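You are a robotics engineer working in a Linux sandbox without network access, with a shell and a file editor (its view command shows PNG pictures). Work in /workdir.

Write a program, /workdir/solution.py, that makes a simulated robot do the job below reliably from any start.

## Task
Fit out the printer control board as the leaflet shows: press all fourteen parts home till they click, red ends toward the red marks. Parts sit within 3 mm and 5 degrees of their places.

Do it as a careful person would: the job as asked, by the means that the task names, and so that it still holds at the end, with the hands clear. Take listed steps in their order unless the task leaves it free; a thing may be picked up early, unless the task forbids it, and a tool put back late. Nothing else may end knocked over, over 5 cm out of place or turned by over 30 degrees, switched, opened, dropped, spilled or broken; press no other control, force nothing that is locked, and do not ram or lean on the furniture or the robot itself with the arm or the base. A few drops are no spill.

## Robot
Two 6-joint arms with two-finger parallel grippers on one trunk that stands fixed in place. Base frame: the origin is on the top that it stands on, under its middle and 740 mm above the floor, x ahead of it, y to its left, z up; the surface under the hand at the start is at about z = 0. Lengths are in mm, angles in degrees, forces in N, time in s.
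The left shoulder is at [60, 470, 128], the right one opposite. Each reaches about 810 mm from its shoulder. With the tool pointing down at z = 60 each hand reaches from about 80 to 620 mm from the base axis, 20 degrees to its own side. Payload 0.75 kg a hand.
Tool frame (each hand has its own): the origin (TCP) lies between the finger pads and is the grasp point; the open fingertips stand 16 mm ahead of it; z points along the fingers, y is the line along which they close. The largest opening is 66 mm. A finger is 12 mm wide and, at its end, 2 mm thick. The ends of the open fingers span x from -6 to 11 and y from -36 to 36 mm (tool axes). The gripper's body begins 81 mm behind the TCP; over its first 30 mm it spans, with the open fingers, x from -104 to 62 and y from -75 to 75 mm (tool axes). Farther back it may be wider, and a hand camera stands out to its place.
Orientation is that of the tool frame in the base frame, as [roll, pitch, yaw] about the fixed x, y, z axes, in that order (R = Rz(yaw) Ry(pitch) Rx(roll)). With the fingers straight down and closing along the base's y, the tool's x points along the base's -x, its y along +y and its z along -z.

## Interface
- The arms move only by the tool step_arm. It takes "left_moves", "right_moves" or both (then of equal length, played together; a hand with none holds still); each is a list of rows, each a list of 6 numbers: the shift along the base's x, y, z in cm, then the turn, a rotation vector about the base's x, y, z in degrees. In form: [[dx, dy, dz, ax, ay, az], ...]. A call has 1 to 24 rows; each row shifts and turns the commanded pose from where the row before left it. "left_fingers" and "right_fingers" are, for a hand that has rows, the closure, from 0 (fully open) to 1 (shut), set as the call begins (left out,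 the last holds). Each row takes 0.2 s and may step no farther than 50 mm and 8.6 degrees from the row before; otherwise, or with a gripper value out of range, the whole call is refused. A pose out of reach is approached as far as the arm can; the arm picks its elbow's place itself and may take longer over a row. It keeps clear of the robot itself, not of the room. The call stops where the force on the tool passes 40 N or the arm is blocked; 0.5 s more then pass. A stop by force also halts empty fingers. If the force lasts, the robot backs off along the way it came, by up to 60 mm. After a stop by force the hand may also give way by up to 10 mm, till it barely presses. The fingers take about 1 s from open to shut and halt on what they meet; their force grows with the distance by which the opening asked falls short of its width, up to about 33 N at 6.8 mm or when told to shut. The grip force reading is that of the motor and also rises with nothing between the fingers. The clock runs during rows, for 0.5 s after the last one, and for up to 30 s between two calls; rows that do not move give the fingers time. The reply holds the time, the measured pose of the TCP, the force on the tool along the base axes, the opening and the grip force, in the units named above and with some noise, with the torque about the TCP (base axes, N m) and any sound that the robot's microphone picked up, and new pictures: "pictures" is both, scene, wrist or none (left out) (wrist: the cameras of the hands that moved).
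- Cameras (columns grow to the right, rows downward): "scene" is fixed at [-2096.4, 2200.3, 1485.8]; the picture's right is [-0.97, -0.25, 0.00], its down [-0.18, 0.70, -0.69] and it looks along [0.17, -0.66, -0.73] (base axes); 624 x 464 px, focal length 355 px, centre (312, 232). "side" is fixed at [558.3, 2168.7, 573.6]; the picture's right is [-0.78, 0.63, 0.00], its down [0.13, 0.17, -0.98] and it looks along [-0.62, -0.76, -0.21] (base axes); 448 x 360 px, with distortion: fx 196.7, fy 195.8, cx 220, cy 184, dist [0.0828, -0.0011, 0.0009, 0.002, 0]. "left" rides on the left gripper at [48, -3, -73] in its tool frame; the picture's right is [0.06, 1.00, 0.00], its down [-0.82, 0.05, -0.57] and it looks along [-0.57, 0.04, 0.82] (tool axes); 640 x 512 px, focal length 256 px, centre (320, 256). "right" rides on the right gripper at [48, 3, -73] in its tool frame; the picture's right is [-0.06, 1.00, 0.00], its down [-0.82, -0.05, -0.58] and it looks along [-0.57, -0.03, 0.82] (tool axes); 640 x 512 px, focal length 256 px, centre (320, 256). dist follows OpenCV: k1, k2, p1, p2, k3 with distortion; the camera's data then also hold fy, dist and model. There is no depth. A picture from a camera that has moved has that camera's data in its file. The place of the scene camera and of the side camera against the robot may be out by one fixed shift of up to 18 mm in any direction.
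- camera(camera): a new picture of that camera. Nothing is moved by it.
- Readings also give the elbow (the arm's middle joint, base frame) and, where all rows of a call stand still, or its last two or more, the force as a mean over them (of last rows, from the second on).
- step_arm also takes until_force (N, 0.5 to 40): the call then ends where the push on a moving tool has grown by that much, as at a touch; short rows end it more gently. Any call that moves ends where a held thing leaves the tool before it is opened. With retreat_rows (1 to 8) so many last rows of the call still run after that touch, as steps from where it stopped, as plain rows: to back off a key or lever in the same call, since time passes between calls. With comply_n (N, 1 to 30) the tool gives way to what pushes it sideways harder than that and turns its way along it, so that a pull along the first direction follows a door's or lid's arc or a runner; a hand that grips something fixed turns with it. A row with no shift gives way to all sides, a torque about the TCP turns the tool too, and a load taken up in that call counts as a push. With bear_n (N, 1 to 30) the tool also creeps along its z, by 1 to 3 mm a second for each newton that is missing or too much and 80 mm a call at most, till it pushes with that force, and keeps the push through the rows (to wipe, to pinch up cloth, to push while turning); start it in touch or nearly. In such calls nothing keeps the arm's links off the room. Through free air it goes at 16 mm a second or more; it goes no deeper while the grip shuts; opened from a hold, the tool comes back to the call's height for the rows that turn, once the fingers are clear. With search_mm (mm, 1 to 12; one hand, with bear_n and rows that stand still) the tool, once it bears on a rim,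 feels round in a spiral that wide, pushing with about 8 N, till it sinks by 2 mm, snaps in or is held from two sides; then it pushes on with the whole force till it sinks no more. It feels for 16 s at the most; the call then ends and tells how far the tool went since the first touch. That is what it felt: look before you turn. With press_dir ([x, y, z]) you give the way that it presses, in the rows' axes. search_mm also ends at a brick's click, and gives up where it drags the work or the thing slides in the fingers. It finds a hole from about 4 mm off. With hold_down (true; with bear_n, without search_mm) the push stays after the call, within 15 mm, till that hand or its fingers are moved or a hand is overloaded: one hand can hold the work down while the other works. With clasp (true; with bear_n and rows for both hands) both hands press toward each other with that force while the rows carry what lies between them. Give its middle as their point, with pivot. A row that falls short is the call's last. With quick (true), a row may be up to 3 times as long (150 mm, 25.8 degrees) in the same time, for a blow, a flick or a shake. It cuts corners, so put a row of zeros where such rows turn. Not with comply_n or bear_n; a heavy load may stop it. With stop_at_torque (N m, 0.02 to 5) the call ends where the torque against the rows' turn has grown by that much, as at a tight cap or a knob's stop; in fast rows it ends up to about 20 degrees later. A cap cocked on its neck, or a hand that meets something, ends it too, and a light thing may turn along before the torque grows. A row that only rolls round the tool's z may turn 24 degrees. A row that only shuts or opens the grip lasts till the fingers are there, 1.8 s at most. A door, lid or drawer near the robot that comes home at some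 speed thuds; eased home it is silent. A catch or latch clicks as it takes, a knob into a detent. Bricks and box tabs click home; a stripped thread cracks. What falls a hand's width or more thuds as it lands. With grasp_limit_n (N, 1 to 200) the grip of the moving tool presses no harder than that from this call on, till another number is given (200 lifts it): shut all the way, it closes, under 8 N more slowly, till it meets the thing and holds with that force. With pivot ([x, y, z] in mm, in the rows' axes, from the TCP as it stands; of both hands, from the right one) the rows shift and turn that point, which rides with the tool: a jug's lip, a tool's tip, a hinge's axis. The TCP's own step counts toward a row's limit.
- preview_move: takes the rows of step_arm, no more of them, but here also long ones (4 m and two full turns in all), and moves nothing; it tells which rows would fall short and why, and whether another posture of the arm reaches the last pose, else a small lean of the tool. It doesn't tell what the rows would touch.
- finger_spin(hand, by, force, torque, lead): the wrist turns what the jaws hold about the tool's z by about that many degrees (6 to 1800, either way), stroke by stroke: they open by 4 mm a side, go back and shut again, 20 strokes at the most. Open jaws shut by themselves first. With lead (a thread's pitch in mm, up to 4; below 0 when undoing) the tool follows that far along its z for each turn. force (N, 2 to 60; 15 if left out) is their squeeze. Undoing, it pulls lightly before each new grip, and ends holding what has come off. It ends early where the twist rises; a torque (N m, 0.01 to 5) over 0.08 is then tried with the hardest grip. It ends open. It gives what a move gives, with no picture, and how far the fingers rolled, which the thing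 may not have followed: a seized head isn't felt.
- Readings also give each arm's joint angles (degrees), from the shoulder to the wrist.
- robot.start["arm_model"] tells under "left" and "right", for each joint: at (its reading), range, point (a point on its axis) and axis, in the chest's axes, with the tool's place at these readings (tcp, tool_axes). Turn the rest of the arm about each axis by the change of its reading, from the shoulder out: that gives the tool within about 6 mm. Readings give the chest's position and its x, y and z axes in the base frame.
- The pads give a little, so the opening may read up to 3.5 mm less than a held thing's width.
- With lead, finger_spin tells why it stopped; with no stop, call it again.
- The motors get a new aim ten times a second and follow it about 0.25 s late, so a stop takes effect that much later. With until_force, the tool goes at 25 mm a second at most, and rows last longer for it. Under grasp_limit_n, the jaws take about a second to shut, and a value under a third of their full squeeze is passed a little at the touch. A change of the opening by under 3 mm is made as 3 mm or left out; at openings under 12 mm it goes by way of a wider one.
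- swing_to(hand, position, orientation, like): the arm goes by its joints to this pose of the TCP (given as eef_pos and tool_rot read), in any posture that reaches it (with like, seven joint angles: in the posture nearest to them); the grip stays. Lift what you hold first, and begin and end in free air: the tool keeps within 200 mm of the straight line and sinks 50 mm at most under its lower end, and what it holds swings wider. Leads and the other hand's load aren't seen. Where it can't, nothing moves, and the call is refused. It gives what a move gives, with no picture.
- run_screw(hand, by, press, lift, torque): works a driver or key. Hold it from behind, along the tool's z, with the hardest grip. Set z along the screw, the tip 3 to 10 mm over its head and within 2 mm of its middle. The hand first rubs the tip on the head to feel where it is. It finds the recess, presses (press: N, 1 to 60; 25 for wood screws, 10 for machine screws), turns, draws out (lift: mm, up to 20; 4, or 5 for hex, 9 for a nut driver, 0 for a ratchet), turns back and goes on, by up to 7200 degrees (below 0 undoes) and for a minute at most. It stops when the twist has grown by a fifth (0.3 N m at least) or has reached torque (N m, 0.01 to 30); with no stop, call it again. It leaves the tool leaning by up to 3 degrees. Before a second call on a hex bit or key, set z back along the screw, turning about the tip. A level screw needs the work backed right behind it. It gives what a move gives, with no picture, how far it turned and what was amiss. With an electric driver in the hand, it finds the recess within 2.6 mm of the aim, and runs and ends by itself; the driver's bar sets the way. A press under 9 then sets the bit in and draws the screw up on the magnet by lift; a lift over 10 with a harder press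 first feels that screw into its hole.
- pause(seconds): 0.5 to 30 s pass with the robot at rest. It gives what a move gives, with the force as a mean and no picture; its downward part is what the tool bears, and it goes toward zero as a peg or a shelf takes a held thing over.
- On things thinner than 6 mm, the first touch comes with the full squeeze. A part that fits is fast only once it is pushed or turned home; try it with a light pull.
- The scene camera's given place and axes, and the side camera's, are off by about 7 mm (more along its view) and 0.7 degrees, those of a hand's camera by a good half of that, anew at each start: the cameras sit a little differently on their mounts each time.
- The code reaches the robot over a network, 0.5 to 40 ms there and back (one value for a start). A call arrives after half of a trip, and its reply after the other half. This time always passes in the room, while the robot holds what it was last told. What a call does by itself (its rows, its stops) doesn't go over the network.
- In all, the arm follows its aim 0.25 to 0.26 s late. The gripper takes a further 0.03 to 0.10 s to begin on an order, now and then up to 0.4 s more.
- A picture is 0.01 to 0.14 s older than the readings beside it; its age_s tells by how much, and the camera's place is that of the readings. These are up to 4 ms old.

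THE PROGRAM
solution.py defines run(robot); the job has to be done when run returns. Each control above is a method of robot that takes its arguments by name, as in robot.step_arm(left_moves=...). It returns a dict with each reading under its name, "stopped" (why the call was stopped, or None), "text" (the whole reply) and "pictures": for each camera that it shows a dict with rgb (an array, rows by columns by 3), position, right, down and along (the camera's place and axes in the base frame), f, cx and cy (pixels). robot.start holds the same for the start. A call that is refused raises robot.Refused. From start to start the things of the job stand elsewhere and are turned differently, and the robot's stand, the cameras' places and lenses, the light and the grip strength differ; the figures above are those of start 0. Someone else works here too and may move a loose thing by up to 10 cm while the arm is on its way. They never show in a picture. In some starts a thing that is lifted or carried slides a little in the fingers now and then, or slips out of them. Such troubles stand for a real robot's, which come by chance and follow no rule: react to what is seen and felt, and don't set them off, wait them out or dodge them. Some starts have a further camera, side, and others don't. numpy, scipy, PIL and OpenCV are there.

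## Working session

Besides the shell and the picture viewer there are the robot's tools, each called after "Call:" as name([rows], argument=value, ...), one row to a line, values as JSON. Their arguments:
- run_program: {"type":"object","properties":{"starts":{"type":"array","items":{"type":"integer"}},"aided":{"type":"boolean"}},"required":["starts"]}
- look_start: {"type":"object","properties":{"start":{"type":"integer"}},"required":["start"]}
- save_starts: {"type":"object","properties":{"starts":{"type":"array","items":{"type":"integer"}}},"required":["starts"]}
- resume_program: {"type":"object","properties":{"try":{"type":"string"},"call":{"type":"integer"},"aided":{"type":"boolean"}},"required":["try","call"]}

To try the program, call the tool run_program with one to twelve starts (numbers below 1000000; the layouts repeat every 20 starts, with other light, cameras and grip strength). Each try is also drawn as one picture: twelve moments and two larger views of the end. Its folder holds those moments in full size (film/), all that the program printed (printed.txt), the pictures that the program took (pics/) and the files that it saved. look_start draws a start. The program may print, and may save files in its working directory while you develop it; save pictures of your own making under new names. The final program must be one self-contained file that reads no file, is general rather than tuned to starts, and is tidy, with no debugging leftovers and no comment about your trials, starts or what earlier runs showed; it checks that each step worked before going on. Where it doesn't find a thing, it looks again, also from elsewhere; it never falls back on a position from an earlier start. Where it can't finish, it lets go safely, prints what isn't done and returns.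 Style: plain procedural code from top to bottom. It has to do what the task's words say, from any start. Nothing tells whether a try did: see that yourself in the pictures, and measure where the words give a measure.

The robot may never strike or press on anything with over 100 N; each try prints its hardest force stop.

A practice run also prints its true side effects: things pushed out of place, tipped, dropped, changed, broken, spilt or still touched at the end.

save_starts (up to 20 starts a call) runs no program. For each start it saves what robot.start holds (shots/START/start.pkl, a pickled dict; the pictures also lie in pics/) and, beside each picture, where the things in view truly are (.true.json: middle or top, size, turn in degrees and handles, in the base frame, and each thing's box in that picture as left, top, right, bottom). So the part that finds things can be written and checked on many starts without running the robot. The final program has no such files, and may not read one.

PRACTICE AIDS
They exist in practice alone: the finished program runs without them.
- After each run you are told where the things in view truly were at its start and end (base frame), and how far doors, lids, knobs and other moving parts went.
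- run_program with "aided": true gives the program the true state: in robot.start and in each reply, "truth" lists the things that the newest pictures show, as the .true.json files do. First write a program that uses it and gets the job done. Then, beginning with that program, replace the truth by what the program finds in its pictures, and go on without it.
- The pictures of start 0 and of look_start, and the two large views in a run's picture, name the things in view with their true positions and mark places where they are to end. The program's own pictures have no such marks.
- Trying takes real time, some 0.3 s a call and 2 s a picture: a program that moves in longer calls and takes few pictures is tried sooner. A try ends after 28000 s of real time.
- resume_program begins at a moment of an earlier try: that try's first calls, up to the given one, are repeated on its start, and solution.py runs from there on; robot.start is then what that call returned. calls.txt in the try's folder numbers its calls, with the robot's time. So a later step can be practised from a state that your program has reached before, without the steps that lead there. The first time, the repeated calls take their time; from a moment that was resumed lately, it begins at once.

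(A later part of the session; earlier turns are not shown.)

```bash
cd /workdir; cat src/y_run.py src/i_plan.py
```

```text
# The job.

def new_job(robot):
    arms = []
    for hand in SIDE:
        arm = dict(hand=hand, robot=robot, both=arms, zero=np.zeros(6), sag=SAG, tool=np.eye(4), shots=[], views=[],
                   clicks=0, slack=SLACK, droop=DROOP, doubt=np.diag(np.r_[np.zeros(6), 0.15 * SLACK, 0.15 * DROOP] ** 2))
        take_readings(arm, robot.start)
        reset_aim(arm)
        picture = robot.start['pictures'][hand]
        camera = frame(picture['position'])
        camera[:3, :3] = Rotation.from_matrix(np.array([picture['right'], picture['down'], picture['along']]).T).as_matrix()
        arm['mount'] = inv(arm['read']) @ camera
        arms.append(arm)
    return dict(arms=arms, active=None, board=frame((330, 0, BOARD_HEIGHT)), sights=[], seated={}, loose=[], dropped=set(), leaflet=155.0,
                looked=np.zeros(len(SPOTS)), plain=np.zeros(MAP_SHAPE, bool), free=np.zeros(MAP_SHAPE, 'f'), chance=np.random.default_rng(0))


def move_part(job, part, its_turn, attempt):
    """Looks at a listed part again, takes it up, and presses it home or sets it down. Tells whether it had a way to do so."""
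    place, option = middle(part['kind'], part['pose']), plan(job, part, its_turn, 0)
    part = examine(job, option['arm'] if option else job['arms'][int(place[1] < 0)], part)
    if not part:
        job['looked'][norm(SPOTS - place, axis=1) < 120] = 0
        return True
    option = plan(job, part, its_turn, max(attempt - 1, 0))
    if not option:
        return False
    held = pick(job, part, option, attempt > 3)
    if held and 'home' in option and press_home(job, option['arm'], held, option['home'], attempt > 5):
        job['seated'][option['index']] = part['kind'], option['home']
        job['loose'] = [other for other in job['loose'] if other['kind'] in kinds_to_find(job)]
    elif held:
        set_down(job, option['arm'], held, option.get('place', part['pose']))
    return True


def make_room(job, part):
    """Moves one of the parts next to this one to a free place."""
    def distance(other):
        return norm(middle(other['kind'], other['pose']) - middle(part['kind'], part['pose']))

    for other in sorted(job['loose'], key=distance):
        if not same_place(other, part) and distance(other) < 90 and plan(job, other, False, 0):
            return move_part(job, other, False, 0)
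    return False


def fill_socket(job, index):
    """Finds a part for a socket and brings it home."""
    kind, blocked = SOCKETS[index][0], []
    for attempt in range(14):
        if index in job['seated']:
            return
        survey(job, lambda: listed(job, kind, 8), 15)
        survey(job, lambda: listed(job, kind, 0), 2)
        if not listed(job, kind, 0):
            return
        part = max(listed(job, kind, 0), key=lambda part: min(part['trust'], 12) - 5 * sum(same_place(part, other) for other in blocked))
        if not move_part(job, part, True, attempt) and not make_room(job, part):
            blocked.append(part)


def fit_out(job):
    for arm in job['arms']:
        take_turn(job, arm)
        if not measure_arm(job, arm):
            print('The board was not found.')
            return
    measure_leaflet(job)
    for arm in job['arms']:
        arm['views'] = survey_views(job, arm)
    survey(job, lambda: False, 60)
    for _ in range(2):
        for index in open_sockets(job):
            fill_socket(job, index)
        job['looked'][:] = 0


def run(robot):
    job = new_job(robot)
    try:
        fit_out(job)
    except robot.Refused as refusal:
        print('A move was refused:', refusal)
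    for arm in job['arms']:
        park(job, arm)
    missing = [SOCKETS[index][0] for index in open_sockets(job)]
    print('Not fitted: ' + ', '.join(missing) if missing else 'All fourteen parts clicked home.')


# Choosing grips.

def socket_poses(index):
    """A part's poses in the board's frame when it is home in this socket."""
    kind, mouth, turn = SOCKETS[index]
    turns = {'display': [0], 'processor': [0], 'driver': [0], 'knob': range(0, 360, 30)}.get(kind, [0, 180])
    return [frame(mouth, (0, 0, turn + more)) @ frame((0, 0, -KINDS[kind]['depth'])) for more in turns]


def grasps_of(kind, T):
    """Ways to hold a part that rests in this pose: the tool's pose on the part, the width there, and a cost."""
    size, up = KINDS[kind]['size'], T[2, :3]
    thin, bottom = abs(up) @ size < 8, outline_of(kind, T)[:, 2].min()
    grips = [(downward(point, 90 * (axis == 0) + turn), width, 0.4 * rank, firm) for rank, (axis, width, point, firm) in enumerate(KINDS[kind]['grips'])
             for turn in (range(0, 360, 15) if kind == 'knob' else (0, 180))]
    if up[2] < 0.5:
        grips += [(frame((0, 0, size[2] / 2), np.roll((0, 90 * way, 0), 2 * (abs(up[1]) > 0.5))) @ downward((0, 0, 0), turn), size[2], 3, False)
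                  for way in (-1, 1) for turn in (0, 90, 180, 270)]
    grasps = []
    for G, width, cost, firm in grips:
        if abs(up @ G[:3, 1]) > 0.3 or (cost == 3 and abs(G[2, 1]) < 0.5):
            continue
        level = np.degrees(np.arctan2(up @ G[:3, 0], -up @ G[:3, 2]))
        for lean in (0, 8, -8, 16, -16, 24, -24, 32, -32) + (-44, -47, -50, -53) * int(up[2] < 0.5):
            for roll in (0, 6, -6) if abs(lean) < 20 else (0,):
                hand = T @ G @ frame(TIP, (0, lean - level, 0)) @ frame(turn=(roll, 0, 0)) @ frame(-TIP)
                if kind == 'driver':
                    hand = frame(T[:3, 2] * abs(lean) / 12) @ hand
                height = apply(hand, finger_points(width))[:, 2].min() - bottom
                hand = raised(hand, -height if thin else max(2 - height, 0))
                grasps.append(dict(grip=inv(T) @ hand, square=G, width=width, firm=firm and not roll, thin=thin,
                                   cost=cost + (min(abs(lean), 36) / 25) ** 2 + abs(roll) / 3))
    return grasps


def effort(job, arm, boxes, T, gaps):
    """What it costs to have the hand in this pose, with the best of these openings; None where it cannot be."""
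    q = readings_for(arm, T)
    stretch = max(strain(q), strain(readings_for(arm, raised(T, 30))))
    if stretch > 1:
        return None
    for gap in gaps:
        tips, body = room(job, boxes, T, gap)
        if body < 4:
            return None
        if tips > 2.5:
            break
    if tips < -1.5:
        return None
    return 2.5 * stretch ** 2 + max(2.5 - tips, 0) * 0.8 + max(14 - body, 0) * 0.2 + (gaps[0] - gap) * 0.1 + (q[5] / 200) ** 2, gap


def pick_options(job, boxes, kind, T, grasps):
    """The grasps with which an arm can take a part from this pose."""
    options = []
    for grasp in grasps:
        for arm in [grasp['arm']] if 'arm' in grasp else job['arms']:
            found = effort(job, arm, boxes, T @ grasp['grip'], [min(grasp['width'] + more, 66) for more in (15, 10, 6)])
            if found:
                options.append(dict(grasp, arm=arm, gap=found[1], cost=grasp['cost'] + found[0]))
    return options


def socket_options(job, boxes, index, grasps):
    """The grasps with which an arm can press a part home."""
    options = []
    for grasp in grasps:
        if not grasp['firm'] or grasp['grip'][2, 2] > -0.65:
            continue
        for arm in [grasp['arm']] if 'arm' in grasp else job['arms']:
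            for home in socket_poses(index)[:2] if SOCKETS[index][0] != 'knob' else socket_poses(index)[::2]:
                found = effort(job, arm, boxes, job['board'] @ home @ grasp['grip'], [grasp['width'] + 5])
                if found:
                    options.append(dict(grasp, arm=arm, index=index, home=home, cost=grasp['cost'] + found[0]))
    return sorted(options, key=lambda option: option['cost'])


def free_spots(job, boxes):
    """Plain places near the board to set a part down on, with room round them; the best first."""
    x, y, _ = apply(inv(job['board']), SPOTS).T
    spots = SPOTS[(x < job['leaflet'] - 50) & (abs(y) < 235) & (on_map(job['free'], SPOTS) > 20)] * (1, 1, 0) + (0, 0, floor_of(job) + 1)
    spots = np.array([spot for spot in spots if distances(boxes, spot[None] + (0, 0, 8))[0] > 29
                      and np.ptp(ground_under(job, spot + lattice((-18, -18, 0), (18, 18, 0), 18))) == 0]).reshape(-1, 3)
    merit = np.minimum(on_map(job['free'], spots), 40) - norm(spots[:, :2] - (170, 0), axis=1) / 6
    chosen = []
    for spot in spots[np.argsort(-merit)]:
        if all(norm(spot - other) > 28 for other in chosen):
            chosen.append(spot)
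    return chosen[:16]


def set_down_at(job, kind, T, spot, yaw):
    """The pose of a part that rests as it does now, level, at another place and turned by so much."""
    up = np.eye(3)[np.argmax(abs(T[2, :3]))]
    up *= np.sign(up @ T[2, :3])
    level = frame(turn=Rotation.align_vectors([(0, 0, 1)], [T[:3, :3] @ up])[0].as_rotvec(degrees=True))
    T = frame(turn=(0, 0, yaw)) @ level @ T
    return grounded(job, kind, frame(spot - middle(kind, T)) @ T)[0]


def plan(job, part, its_turn, variety):
    """The next move for a part: a grasp, and its home or else a better place on the table to take it from."""
    kind, boxes = part['kind'], obstacles(job, part)
    index = next(index for index in open_sockets(job) if SOCKETS[index][0] == kind)
    grasps = [dict(grasp, cost=grasp['cost'] + variety * job['chance'].uniform(0, 0.6)) for grasp in grasps_of(kind, part['pose'])]
    picks = sorted(pick_options(job, boxes, kind, part['pose'], grasps), key=lambda option: option['cost'])
    best = next(iter(socket_options(job, boxes, index, picks)), None) if its_turn else None
    if not picks or (best and best['cost'] < picks[0]['cost'] + 4.5):
        return best
    presses = socket_options(job, boxes, index, grasps)[:6]
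    for spot in free_spots(job, boxes):
        for yaw in range(0, 360, 20):
            T = set_down_at(job, kind, part['pose'], spot, yaw)
            onward = min([option['cost'] for option in pick_options(job, boxes, kind, T, presses)], default=30)
            for option in picks[:24]:
                if best and option['cost'] + onward + 3 > best['cost']:
                    break
                found = effort(job, option['arm'], boxes, T @ option['grip'], [option['width'] + 8])
                if found and onward < 30 and (not best or option['cost'] + found[0] + onward + 3 < best['cost']):
                    best = dict(option, place=T, cost=option['cost'] + found[0] + onward + 3)
    return best
```

```bash
cd /workdir; cat src/b_models.py src/e_arm.py src/f_space.py
```

```text
# What the things look like.

BLACK, SILVER, RED, YELLOW, GREEN, BLUE, PURPLE, LIME, ORANGE, GOLD, SOCKET, PRINT, WOOD, MAT = range(14)
PAINTS = np.array([(52, 48, 44), (195, 182, 162), (205, 50, 42), (250, 220, 55), (82, 168, 80), (58, 95, 175), (100, 48, 108),
                   (150, 165, 98), (210, 113, 48), (180, 130, 60), (75, 72, 70), (215, 205, 185), (205, 175, 115), (80, 100, 130)], 'f')


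def header(count, y):
    """Two rows of pins with their plastic strips."""
    return ([box(0, s * y, 2.54 * count, 2.5, 5.6, 8.1, BLACK) for s in (-1, 1)]
            + [box((k - (count - 1) / 2) * 2.54, s * y, 0.7, 0.7, 0, 10.1, GOLD) for s in (-1, 1) for k in range(count)])


def fuse(paint):
    return dict(size=(19, 5.5, 19), key=paint, fine=[], depth=6.5, grips=[(0, 19, (0, 0, 13.5), True)],
                solids=[box(0, 0, 19, 5.5, 6.5, 19, paint, 0.7)] + [box(s * 4.55, 0, 5.1, 0.8, 0, 7, SILVER) for s in (-1, 1)])


# A part's frame has its origin at the pin tips, z up and x toward the red end. 'depth' is how far it goes into its
# socket; a grip is the axis that the fingers close along, the width there, the place of the fingertips, and whether
# the part can be pressed home in it.
KINDS = {
    'display': dict(size=(46, 32, 15.7), key=LIME, fine=header(12, 14), depth=5.6, grips=[(0, 46, (0, 0, 3.5), True), (1, 32, (0, 0, 3), False)], solids=[
        box(0, 0, 46, 32, 8.1, 9.7, BLUE), box(-1.9, 0, 38.2, 23, 9.7, 15.55, BLACK), box(-1.9, 0, 35, 20.2, 15.55, 15.7, LIME),
        box(20.6, 0, 4.6, 18, 9.7, 12.3, RED)]),
    'processor': dict(size=(53, 26, 13.6), key=RED, fine=header(15, 11.5), depth=5.6, grips=[(0, 52, (0, 0, 3.5), True), (1, 26, (0, 0, 3), False)], solids=[
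        box(0, 0, 52, 26, 8.1, 9.7, BLACK), box(6.1, 0, 18, 17.2, 9.7, 13, SILVER), box(22.3, 0, 6.9, 18, 9.7, 11.5, RED),
        box(-23.1, 0, 7.6, 8.8, 9.7, 13.6, SILVER)]),
    'driver': dict(size=(20.5, 15.5, 22.9), key=BLUE, fine=header(8, 6.35), depth=5.6, grips=[(1, 10.1, (-1, 0, 14), True), (0, 12.7, (-1.7, 0, 16), True)], solids=[
        box(0, 0, 20.5, 15.5, 8.1, 9.7, PURPLE), box(-1.7, 0, 12.7, 10.1, 9.7, 11.9, BLUE), box(7.9, 0, 4.3, 9.3, 9.7, 12.4, RED),
        *[box(-1.7, 2.25 * k, 12.7, 1.1, 11.9, 22.9, BLUE) for k in range(-2, 3)]]),
    'relay': dict(size=(22, 16, 30), key=BLUE, fine=[], depth=8, grips=[(0, 22, (0, 0, 16), True), (1, 16, (0, 0, 16), True)], solids=[
        box(0, 0, 22, 16, 8, 30, BLUE, 0.8), *[box(6 * s, 0, 0.8, 6, 0, 8, GOLD) for s in (-1, 1)]]),
    'yellow fuse': fuse(YELLOW),
    'red fuse': fuse(RED),
    'knob': dict(size=(18, 18, 16.3), key=SILVER, fine=[], depth=10, grips=[(0, 18, (0, 0, 5), True)], solids=[
        drum(0, 0, 17.8, 0, 16, BLACK), drum(0, 0, 14.2, 16, 16.3, SILVER)]),
    'terminal': dict(size=(17, 14, 24.5), key=GREEN, fine=[], depth=8, grips=[(0, 17, (0, 0, 14), True), (1, 14, (0, 0, 14), True)], solids=[
        box(0, 0, 17, 14, 8, 24, GREEN, 0.5), box(0, 0, 14.8, 7, 0, 9, GREEN, 0.5),
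        *[box(5.1 * k, 4.6 * s, 2.85, 2.85, 24, 24.6 if s else 24.1, ORANGE if s else BLACK) for k in (-1, 0, 1) for s in (-1, 0, 1)]])}


def outline_of(kind, T):
    return apply(T, corners_of(KINDS[kind]['solids'] + KINDS[kind]['fine']))


# The board's frame has its origin in the middle of the printed face, x toward the drivers and y toward the fuses.
# The sockets in the leaflet's order: the kind of part, the middle of the mouth, and the part's turn.
SOCKETS = [('display', (-42, -8, 8.4), -90), ('processor', (-2, -26, 8.4), -90),
           *[('driver', (34, y, 8.4), 180) for y in (75, 37, -1, -39)],
           ('relay', (-10, 42, 10), 90), ('relay', (-42, 42, 10), 90), ('yellow fuse', (-38, 80, 8.5), 90), ('red fuse', (-4, 80, 8.5), 90),
           ('knob', (-42, -52, 20), 0), *[('terminal', (x, -84, 10), 90) for x in (40, 2, -36)]]
BOARD_HEIGHT = 20
BOARD = [box(-4.8, 0, 134, 229.6, -18, -9, WOOD), box(0, 0, 124, 208, -1.6, 0, PRINT),
         box(-42, -35, 18, 4, 0, 0.1, RED), box(-2, -56, 18, 4, 0, 0.1, RED),
         box(-38, 80, 14, 26, 0, 0.1, YELLOW), box(-4, 80, 14, 26, 0, 0.1, RED),
         box(-38, 80, 6.8, 20.4, 0, 8.5, SOCKET), box(-4, 80, 6.8, 20.4, 0, 8.5, SOCKET),
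         box(-56, -8, 5.6, 33.4, 0, 8.4, SOCKET), box(-28, -8, 5.6, 33.4, 0, 8.4, SOCKET),
         box(-13.4, -26, 5.6, 41.1, 0, 8.4, SOCKET), box(9.4, -26, 5.6, 41.1, 0, 8.4, SOCKET),
         box(-42, -52, 12, 12, 0, 7, SILVER), drum(-42, -52, 5, 7, 20, SILVER, 8),
         *[solid for y in (75, 37, -1, -39) for solid in (
             box(18, y, 4, 14, 0, 0.1, RED), drum(34, y, 5, 0, 6, SOCKET, 8),
             box(34, y - 6.35, 23.3, 5.6, 0, 8.4, SOCKET), box(34, y + 6.35, 23.3, 5.6, 0, 8.4, SOCKET))],
         *[box(x, y, 15.2, 9.6, 0, 10, SOCKET) for x in (-10, -42) for y in (36, 48)],
         *[solid for x in (40, 2, -36) for solid in shell(x, -84, 11.4, 19.4, 2.4, 0, 10, GREEN)]]

# The rest of the work place, in the same frame: the mats, the rack's plate and holders, and the scrap tray.
MATS = [box(-10, 10, 300, 500, -20, -18, MAT), box(-10, 480, 300, 420, -20, -18, MAT)]
PLATE = box(-5, -175, 250, 44, -20, -15, SOCKET)
FIXTURES = ([box(x, -175, width, 21, -15, -6, SOCKET) for x, width in ((94, 13), (42, 13), (-9, 13), (-65, 8), (-110, 8))]
            + shell(5, 336, 87, 112, 5, -18, 4, RED))
GROUND = [box(0, 30, 220, 330, -19, -18, MAT)]


def fingers(gap):
    """The fingers' four bars, in the tool's frame."""
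    return [hull([(edge + slant * d + w * (width + widening * d), s * (gap / 2 + y), 16 - d) for d in (0, 54) for w in (0, 1)
                  for y in (0.105 * d, 1.44 + thickening * d)], BLACK)
            for s in (-1, 1) for edge, slant, width, widening, thickening in ((8.29, 0.194, -9.6, 0, 0.448), (-1.63, -0.379, 9, -0.011, 0.422))]


def knuckles(gap):
    """The fingers' roots, drawn generously."""
    return ([hull([(x, s * (gap / 2 + y), z) for y in (3, 26) for x, z in ((6, -26), (17, -26), (28, -42), (28, -58), (6, -58))], BLACK) for s in (-1, 1)]
            + [box(-6, s * (gap / 2 + 14), 50, 24, -72, -34, BLACK) for s in (-1, 1)])


# Moving an arm.

SIDE = dict(left=1, right=-1)
TOOL = np.array([[0, 0, 1.0], [0, 1, 0], [-1, 0, 0]])
UPPER, OFFSET, FORE, HAND = 300.0, 60.0, 300.0, 199.7
REST = [[0.0] * 6]

# For each joint, in degrees and degrees per N m: the half width of its friction band and how that grows with the load,
# how far the reading droops under the aim, and how far the link sags under the reading.
SLACK = np.array([0.13, 0.57, 0.29, 0.11, 0.21, 0.12])
SLACK_PER_LOAD = np.array([0, 0.08, 0.02, 0, 0, 0])
DROOP = np.array([0, 0.18, 0.095, 0.8, 0.35, 0])
SAG = np.array([0, 0, 0, 0.35, 0.35, 0])


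def spin(axis, degrees):
    c, s = np.cos(np.radians(degrees)), np.sin(np.radians(degrees))
    R = np.eye(3)
    a, b = (axis + 1) % 3, (axis + 2) % 3
    R[a, a], R[a, b], R[b, a], R[b, b] = c, -s, s, c
    return R


def linkage(hand, q):
    """Joint places, joint axes and the tool's pose at these joint angles."""
    place, R = np.array([60, 470 * SIDE[hand], 128.0]), np.eye(3)
    places, axes = [], []
    for axis, angle, link in zip((2, 1, 1, 0, 1, 0), q - [0, 0, 90, 0, 0, 0],
                                 ((0, 0, 0), (OFFSET, 0, UPPER), (FORE, 0, 0), (0, 0, 0), (0, 0, 0), (HAND, 0, 0))):
        places.append(place)
        axes.append(R[:, axis])
        R = R @ spin(axis, angle)
        place = place + R @ link
    T = np.eye(4)
    T[:3, :3], T[:3, 3] = R @ TOOL, place
    return np.array(places), np.array(axes), T


def forward(hand, q):
    return linkage(hand, q)[2]


def jacobian(hand, q):
    """The tool's shift and turn for a degree of each joint."""
    places, axes, T = linkage(hand, q)
    return np.vstack([np.radians(np.cross(axes, T[:3, 3] - places)).T, axes.T])


def backward(hand, T):
    """Joint angles for a tool pose; out of reach, the elbow comes out straight."""
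    F = T[:3, :3] @ TOOL.T
    wrist = T[:3, 3] - HAND * F[:, 0] - [60, 470 * SIDE[hand], 128]
    upper, crank = np.hypot(OFFSET, UPPER), np.arctan2(OFFSET, UPPER)
    bend = np.arccos(np.clip((wrist @ wrist - upper ** 2 - FORE ** 2) / (2 * upper * FORE), -1, 1))
    lean = np.arctan2(np.hypot(*wrist[:2]), wrist[2]) - np.arctan2(FORE * np.sin(bend), upper + FORE * np.cos(bend))
    q = np.degrees([np.arctan2(wrist[1], wrist[0]), lean - crank, bend + crank])
    W = (spin(2, q[0]) @ spin(1, q[1] + q[2] - 90)).T @ F
    return np.r_[q, np.degrees([np.arctan2(W[1, 0], -W[2, 0]), np.arccos(np.clip(W[0, 0], -1, 1)), np.arctan2(W[0, 1], W[0, 2])])]


def weights(hand, q):
    """Torque of the arm's own weight on each joint, in N m."""
    places, axes, T = linkage(hand, q)
    masses = ((1, 0.8, (places[1] + places[2]) / 2), (2, 0.75, (places[2] + places[3]) / 2 + 30 * axes[3]), (5, 0.85, places[4] + 90 * axes[5]))
    return sum(mass * 9.81e-3 * (np.arange(6) <= last) * ((at - places)[:, 0] * axes[:, 1] - (at - places)[:, 1] * axes[:, 0])
               for last, mass, at in masses)


def true_pose(arm, q=None):
    q = arm['q'] if q is None else q
    return forward(arm['hand'], q + arm['zero'] + arm['sag'] * weights(arm['hand'], q)) @ arm['tool']


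def readings_for(arm, T):
    q = backward(arm['hand'], T @ inv(arm['tool'])) - arm['zero']
    return q - arm['sag'] * weights(arm['hand'], q)


def take_readings(arm, reply):
    hand = arm['hand']
    T = frame(reply[hand + '_eef_pos'])
    T[:3, :3] = Rotation.from_euler('xyz', reply[hand + '_tool_rot'], degrees=True).as_matrix()
    arm.update(q=backward(hand, T), read=T, gap=reply[hand + '_finger_gap'], force=np.array(reply[hand + '_ft_force']), reply=reply)


def friction(arm, q):
    """The middle of the band of aims within which the joints stay at these readings, and its half width."""
    load = weights(arm['hand'], q)
    return q - arm['droop'] * load, arm['slack'] + SLACK_PER_LOAD * abs(load)


def aim_rates(arm):
    """How the joints' aims change with a shift of the commanded pose in the base frame and a turn of it in its own."""
    rates = inv(jacobian(arm['hand'], backward(arm['hand'], arm['aim'])))
    return np.c_[rates[:, :3], rates[:, 3:] @ arm['aim'][:3, :3]]


def reset_aim(arm):
    """At the start and after a stop, the commanded pose is the one that holds the arm where it is."""
    arm['aim'] = forward(arm['hand'], 0.2 * arm['q'] + 0.8 * friction(arm, arm['q'])[0])
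    spread = 0.25 * inv(aim_rates(arm))
    arm['doubt'][:6] = arm['doubt'][:, :6] = 0
    arm['doubt'][:6, :6] = spread @ spread.T


def learn_aim(arm, side, known):
    """Corrects the commanded pose, the slack and the droop from the joints that are known to lie at one side of their band."""
    centre, slack = friction(arm, arm['q'])
    miss = (centre + slack * side - backward(arm['hand'], arm['aim']))[known]
    H = np.c_[aim_rates(arm), -np.diag(side), np.diag(weights(arm['hand'], arm['q']))][known]
    doubt, noise = arm['doubt'] + np.diag([0.15] * 3 + [0.03] * 3 + [0] * 12) ** 2, 0.17 ** 2 * np.eye(len(miss))
    if miss @ np.linalg.solve(H @ doubt @ H.T + noise, miss) > 40:
        doubt = doubt + np.diag([10] * 3 + [1.5] * 3 + [0] * 12) ** 2
    gain = doubt @ H.T @ inv(H @ doubt @ H.T + noise)
    x = gain @ miss
    arm.update(aim=frame(x[:3]) @ arm['aim'] @ frame(turn=x[3:6]), slack=arm['slack'] + x[6:12], droop=arm['droop'] + x[12:],
               doubt=doubt - gain @ H @ doubt)


def rows_through(arm, aims):
    """Rows that take the commanded pose through these joint angles."""
    rows, last = [], arm['aim']
    for aim in aims:
        T = forward(arm['hand'], aim)
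        row = np.r_[(T[:3, 3] - last[:3, 3]) / 10, twist(T @ inv(last))[3:]]
        count = int(max(norm(row[:3]) / 4.8, norm(row[3:]) / 8)) + 1
        rows += [(row / count).tolist()] * count
        last = T
    return rows


def play(arm, rows, picture=False, **options):
    """Runs any number of rows and keeps track of the readings and the commanded pose. Gives the last reply."""
    for first in range(0, len(rows), 24):
        reply = arm['robot'].step_arm(**{arm['hand'] + '_moves': rows[first:first + 24]}, **options,
                                      pictures='wrist' if picture and first + 24 >= len(rows) else 'none')
        for row in np.array(rows[first:first + 24]):
            arm['aim'] = frame(arm['aim'][:3, 3] + 10 * row[:3], row[3:]) @ frame(-arm['aim'][:3, 3]) @ arm['aim']
        arm['clicks'] += 'heard' in reply['text'] and 'snap' in reply['text']
        for each in arm['both']:
            take_readings(each, reply)
            if reply['stopped']:
                reset_aim(each)
        if reply['stopped']:
            break
    return reply


def drive(arm, path, picture=False, rest=1, free=True, **options):
    """Follows joint readings, aiming past each joint's friction in the way it turns. Tells whether it got through."""
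    start = last = arm['q']
    centre, slack = friction(arm, start)
    lead = backward(arm['hand'], arm['aim']) - centre
    side = before = np.clip(lead / slack, -1, 1)
    stuck = np.clip(lead - slack * side, -0.5, 0.5) * (len(path) == 1)
    aims, run = [], np.zeros(6)
    for q in path:
        side = np.clip(side + (q - last) / 0.04, -1, 1)
        run = np.clip(run + q - last, -0.5, 0.5)
        centre, slack = friction(arm, q)
        aims.append(centre + slack * side + stuck * (side == before))
        last = q
    if play(arm, rows_through(arm, aims) + REST * rest, picture, **options)['stopped']:
        return False
    known = (abs(side) == 1) & ((run * side > 0.4) | ((arm['q'] - start) * side > 0.2) & (len(path) < 8))
    if free and known.any():
        learn_aim(arm, side, known)
    return True


def line(arm, start, end, step):
    """Joint readings along a straight way between two true poses."""
    turn = twist(end @ inv(start))[3:]
    count = int(max(norm(end[:3, 3] - start[:3, 3]) / step, norm(turn) / 6)) + 1
    path = []
    for share in np.arange(1, count + 1) / count:
        T = frame(turn=share * turn) @ start
        T[:3, 3] = start[:3, 3] + share * (end[:3, 3] - start[:3, 3])
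        path.append(readings_for(arm, T))
    return path


def arc(arm, start, end):
    """Joint readings evenly spaced between two sets of them."""
    count = int(np.max(abs(end - start) / [3, 3, 4, 6, 6, 7])) + 1
    return [start + (end - start) * k / count for k in range(1, count + 1)]


def settle(arm, T, within, tries, point=(0, 0, 16), free=True):
    """Corrects the pose in small steps, mostly by the wrist, till a point of the tool is that close, across and in height.
    Tells whether it moved without a stop."""
    for _ in range(tries):
        now = true_pose(arm)
        miss = np.r_[apply(T, point) - apply(now, point), twist(T @ inv(now))[3:]]
        if norm(miss[:2]) < within[0] and abs(miss[2]) < within[1] and norm(miss[3:]) < 1.2:
            break
        J = jacobian(arm['hand'], arm['q'])
        J[:3] += np.radians(np.cross(J[3:].T, now[:3, :3] @ point)).T
        scale = np.array([1 / within[0], 1 / within[0], 1 / within[1], 0.6, 0.6, 0.6])
        best = None
        for joints in ((3, 4, 5), (0, 4, 5), (0, 1, 4, 5), (0, 1, 3, 4, 5), (0, 1, 2, 3, 4, 5)):
            A = (J * scale[:, None])[:, joints]
            step = np.linalg.lstsq(A, miss * scale, rcond=None)[0]
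            cost = norm(A @ step - miss * scale) + 0.5 * (1 in joints) + 0.3 * (2 in joints) + 0.1 * (0 in joints)
            if best is None or cost < best[0]:
                best = cost, np.bincount(joints, step, 6)
        if not drive(arm, [arm['q'] + best[1]], free=free):
            return False
    return True


# Keeping clear of things.

TIP = np.array([3.3, 0, 16])


def lattice(low, high, step):
    """Points on the faces of a box."""
    axes = [np.linspace(a, b, int((b - a) / step) + 2) for a, b in zip(low, high)]
    points = np.stack(np.meshgrid(*axes), -1).reshape(-1, 3)
    return points[((points == low) | (points == high)).any(1)]


BODY = np.vstack([lattice((-28, -75, -100), (16, 75, -70), 16), lattice((-105, -22, -128), (-60, 22, -78), 16),
                  lattice((38, -7, -92), (62, 7, -68), 13), lattice((-35, -35, -235), (35, 35, -110), 36)])
FINGER = np.array([(x, y, 16 - d) for d in (0, 3, 6, 10, 14, 19, 25, 32, 40, 50, 60)
                   for x in np.linspace(-1.6 - 0.38 * d, 8.3 + 0.194 * d + 7 * (d > 55), 4) for y in (0.105 * d, min(1.5 + 0.44 * d, 24))])


def finger_points(gap):
    return np.vstack([(FINGER + (0, gap / 2, 0)) * (1, s, 1) for s in (-1, 1)])


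def bounds(solids, T):
    """The boxes round some solids, each as the inverse of its middle's pose and its half sizes."""
    return [(inv(T @ frame((s[0].min(0) + s[0].max(0)) / 2)), np.ptp(s[0], axis=0) / 2) for s in solids]


def part_bounds(kind, T):
    size = np.array(KINDS[kind]['size'])
    return [(inv(T @ frame((0, 0, size[2] / 2))), size / 2)]


def obstacles(job, but=None):
    """Boxes round the board, the fixtures, the mast and the parts."""
    boxes = bounds([s for s in BOARD if np.ptp(s[0][:, 2]) > 1] + FIXTURES, job['board']) + bounds([PLATE], raised(job['board'], -2.6))
    boxes += bounds([box(0, 0, 100, 100, 0, 80, BLACK), box(-40, 0, 130, 50, 80, 400, BLACK)], np.eye(4))
    for kind, T in job['seated'].values():
        boxes += part_bounds(kind, job['board'] @ T)
    for part in job['loose']:
        if part is not but:
            boxes += part_bounds(part['kind'], part['pose'])
    return np.array([b[0] for b in boxes]), np.array([b[1] for b in boxes])


def floor_of(job):
    return job['board'][2, 3] - BOARD_HEIGHT


def ground_under(job, points):
    """The height of the level surface under each point."""
    places, heights = apply(inv(job['board']), points)[:, :2], np.full(len(points), -BOARD_HEIGHT * 1.0)
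    for corners, _, _ in MATS + [PLATE] + BOARD[:2]:
        heights[((places > corners[:, :2].min(0)) & (places < corners[:, :2].max(0))).all(1)] = corners[:, 2].max()
    return job['board'][2, 3] + heights


def grounded(job, kind, T):
    """The part's pose at the height where it touches the surface under it, and how far it may lean there."""
    corners = outline_of(kind, T)
    ground = ground_under(job, corners)
    if np.ptp(ground) > 4:
        ground = np.full(len(corners), np.median(ground))
    return raised(T, -(corners[:, 2] - ground).min() - np.ptp(ground) / 3), 1 + 2.5 * np.ptp(ground)


def distances(boxes, points):
    """How far each point is from the nearest box."""
    poses, halves = boxes
    low, high = points.min(0), points.max(0)
    centres = -np.einsum('bji,bj->bi', poses[:, :3, :3], poses[:, :3, 3])
    near = norm(centres - np.clip(centres, low, high), axis=1) < norm(halves, axis=1) + 30
    if not near.any():
        return np.full(len(points), 30.0)
    beyond = abs(points @ poses[near, :3, :3].transpose(0, 2, 1) + poses[near, None, :3, 3]) - halves[near, None]
    return np.minimum((norm(np.maximum(beyond, 0), axis=2) + np.minimum(beyond.max(2), 0)).min(0), 30)


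def from_leaflet(job, points):
    """How far each point is in front of the plane that the leaflet leans in."""
    x, y, z = apply(inv(job['board']), points).T
    return 0.81 * (job['leaflet'] - x) + 0.59 * (z + BOARD_HEIGHT)


def room(job, boxes, T, gap):
    """The least room round the fingers, and round the rest of the hand."""
    tips, body = apply(T, finger_points(gap)), apply(T, BODY)
    body_room = min(distances(boxes, body).min(), from_leaflet(job, body).min(), body[:, 2].min() - floor_of(job) - 3)
    low = body[body[:, 2] < floor_of(job) + 40]
    if len(low):
        body_room = min(body_room, np.maximum(on_map(job['free'], low), low[:, 2] - floor_of(job) - 25).min())
    return distances(boxes, tips).min(), body_room


def strain(q):
    """Grows as a joint nears the end of its range; over 1 the pose is not to be used."""
    return max((50 - q[2]) / 22, (q[1] - 55) / 11, (q[4] - 105) / 15, (25 - q[4]) / 15, (abs(q[5]) - 150) / 16, (abs(q[3]) - 120) / 40,
               (q[2] - 150) / 15, (abs(q[0]) - 100) / 20, 0)


def drawn_in(arm, T):
    """The pose, shifted toward the shoulder as far as the arm's reach asks."""
    wrist = T[:3, 3] - HAND * T[:3, 2] - [60, 470 * SIDE[arm['hand']], 128]
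    over = 1 - np.sqrt(max(590 ** 2 - wrist[2] ** 2, 1)) / norm(wrist[:2])
    return frame((*(-max(over, 0) * wrist[:2]), 0)) @ T


def travel(job, arm, T, picture=False, **options):
    """Takes the hand up, across and down to a pose, above everything on the table."""
    boxes, now = obstacles(job), true_pose(arm)
    outline = np.vstack([finger_points(66), BODY])
    best = None
    for height in (85, 115, 150, 200):
        a, b = (drawn_in(arm, raised(P, max(0, floor_of(job) + height - apply(P, outline)[:, 2].min()))) for P in (now, T))
        across = arc(arm, readings_for(arm, a), readings_for(arm, b))
        points = np.vstack([apply(true_pose(arm, q), outline[::3]) for q in across])
        margin = min(distances(boxes, points[points[:, 0] < 120]).min() if points[:, 0].min() < 120 else 30,
                     from_leaflet(job, points).min(), points[:, 2].min() - floor_of(job) - 55)
        if best is None or margin > best[0] + 2:
            best = margin, line(arm, now, a, 14) + across + line(arm, b, T, 14)
        if margin > 20:
            break
    return drive(arm, best[1], picture, 3 if picture else 1, **options)


def downward(place, yaw, tilt=0, roll=0):
    """A tool pose with its fingers down and its fingertips at a place."""
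    return frame(place, (0, 0, yaw)) @ frame(turn=(0, 180 + tilt, 0)) @ frame(turn=(roll, 0, 0)) @ frame(-TIP)


def park(job, arm):
    home = downward((215, 400 * SIDE[arm['hand']], 220), 0)
    if norm(true_pose(arm)[:3, 3] - home[:3, 3]) > 60:
        travel(job, arm, home)


def take_turn(job, arm):
    """Gets the other arm out of this one's way."""
    job['active'] = arm
    for other in arm['both']:
        if other is not arm:
            park(job, other)


# A map of the table, in cells.

CELL, MAP_CORNER, MAP_SHAPE = 2.0, np.array([-100.0, -600.0]), (400, 600)
MAP_PLACES = np.moveaxis(np.indices(MAP_SHAPE), 0, -1) * CELL + MAP_CORNER


def on_map(table, points):
    cells = np.clip(np.round((points[..., :2] - MAP_CORNER) / CELL), 0, np.array(MAP_SHAPE) - 1).astype(int)
    return table[cells[..., 0], cells[..., 1]]
```

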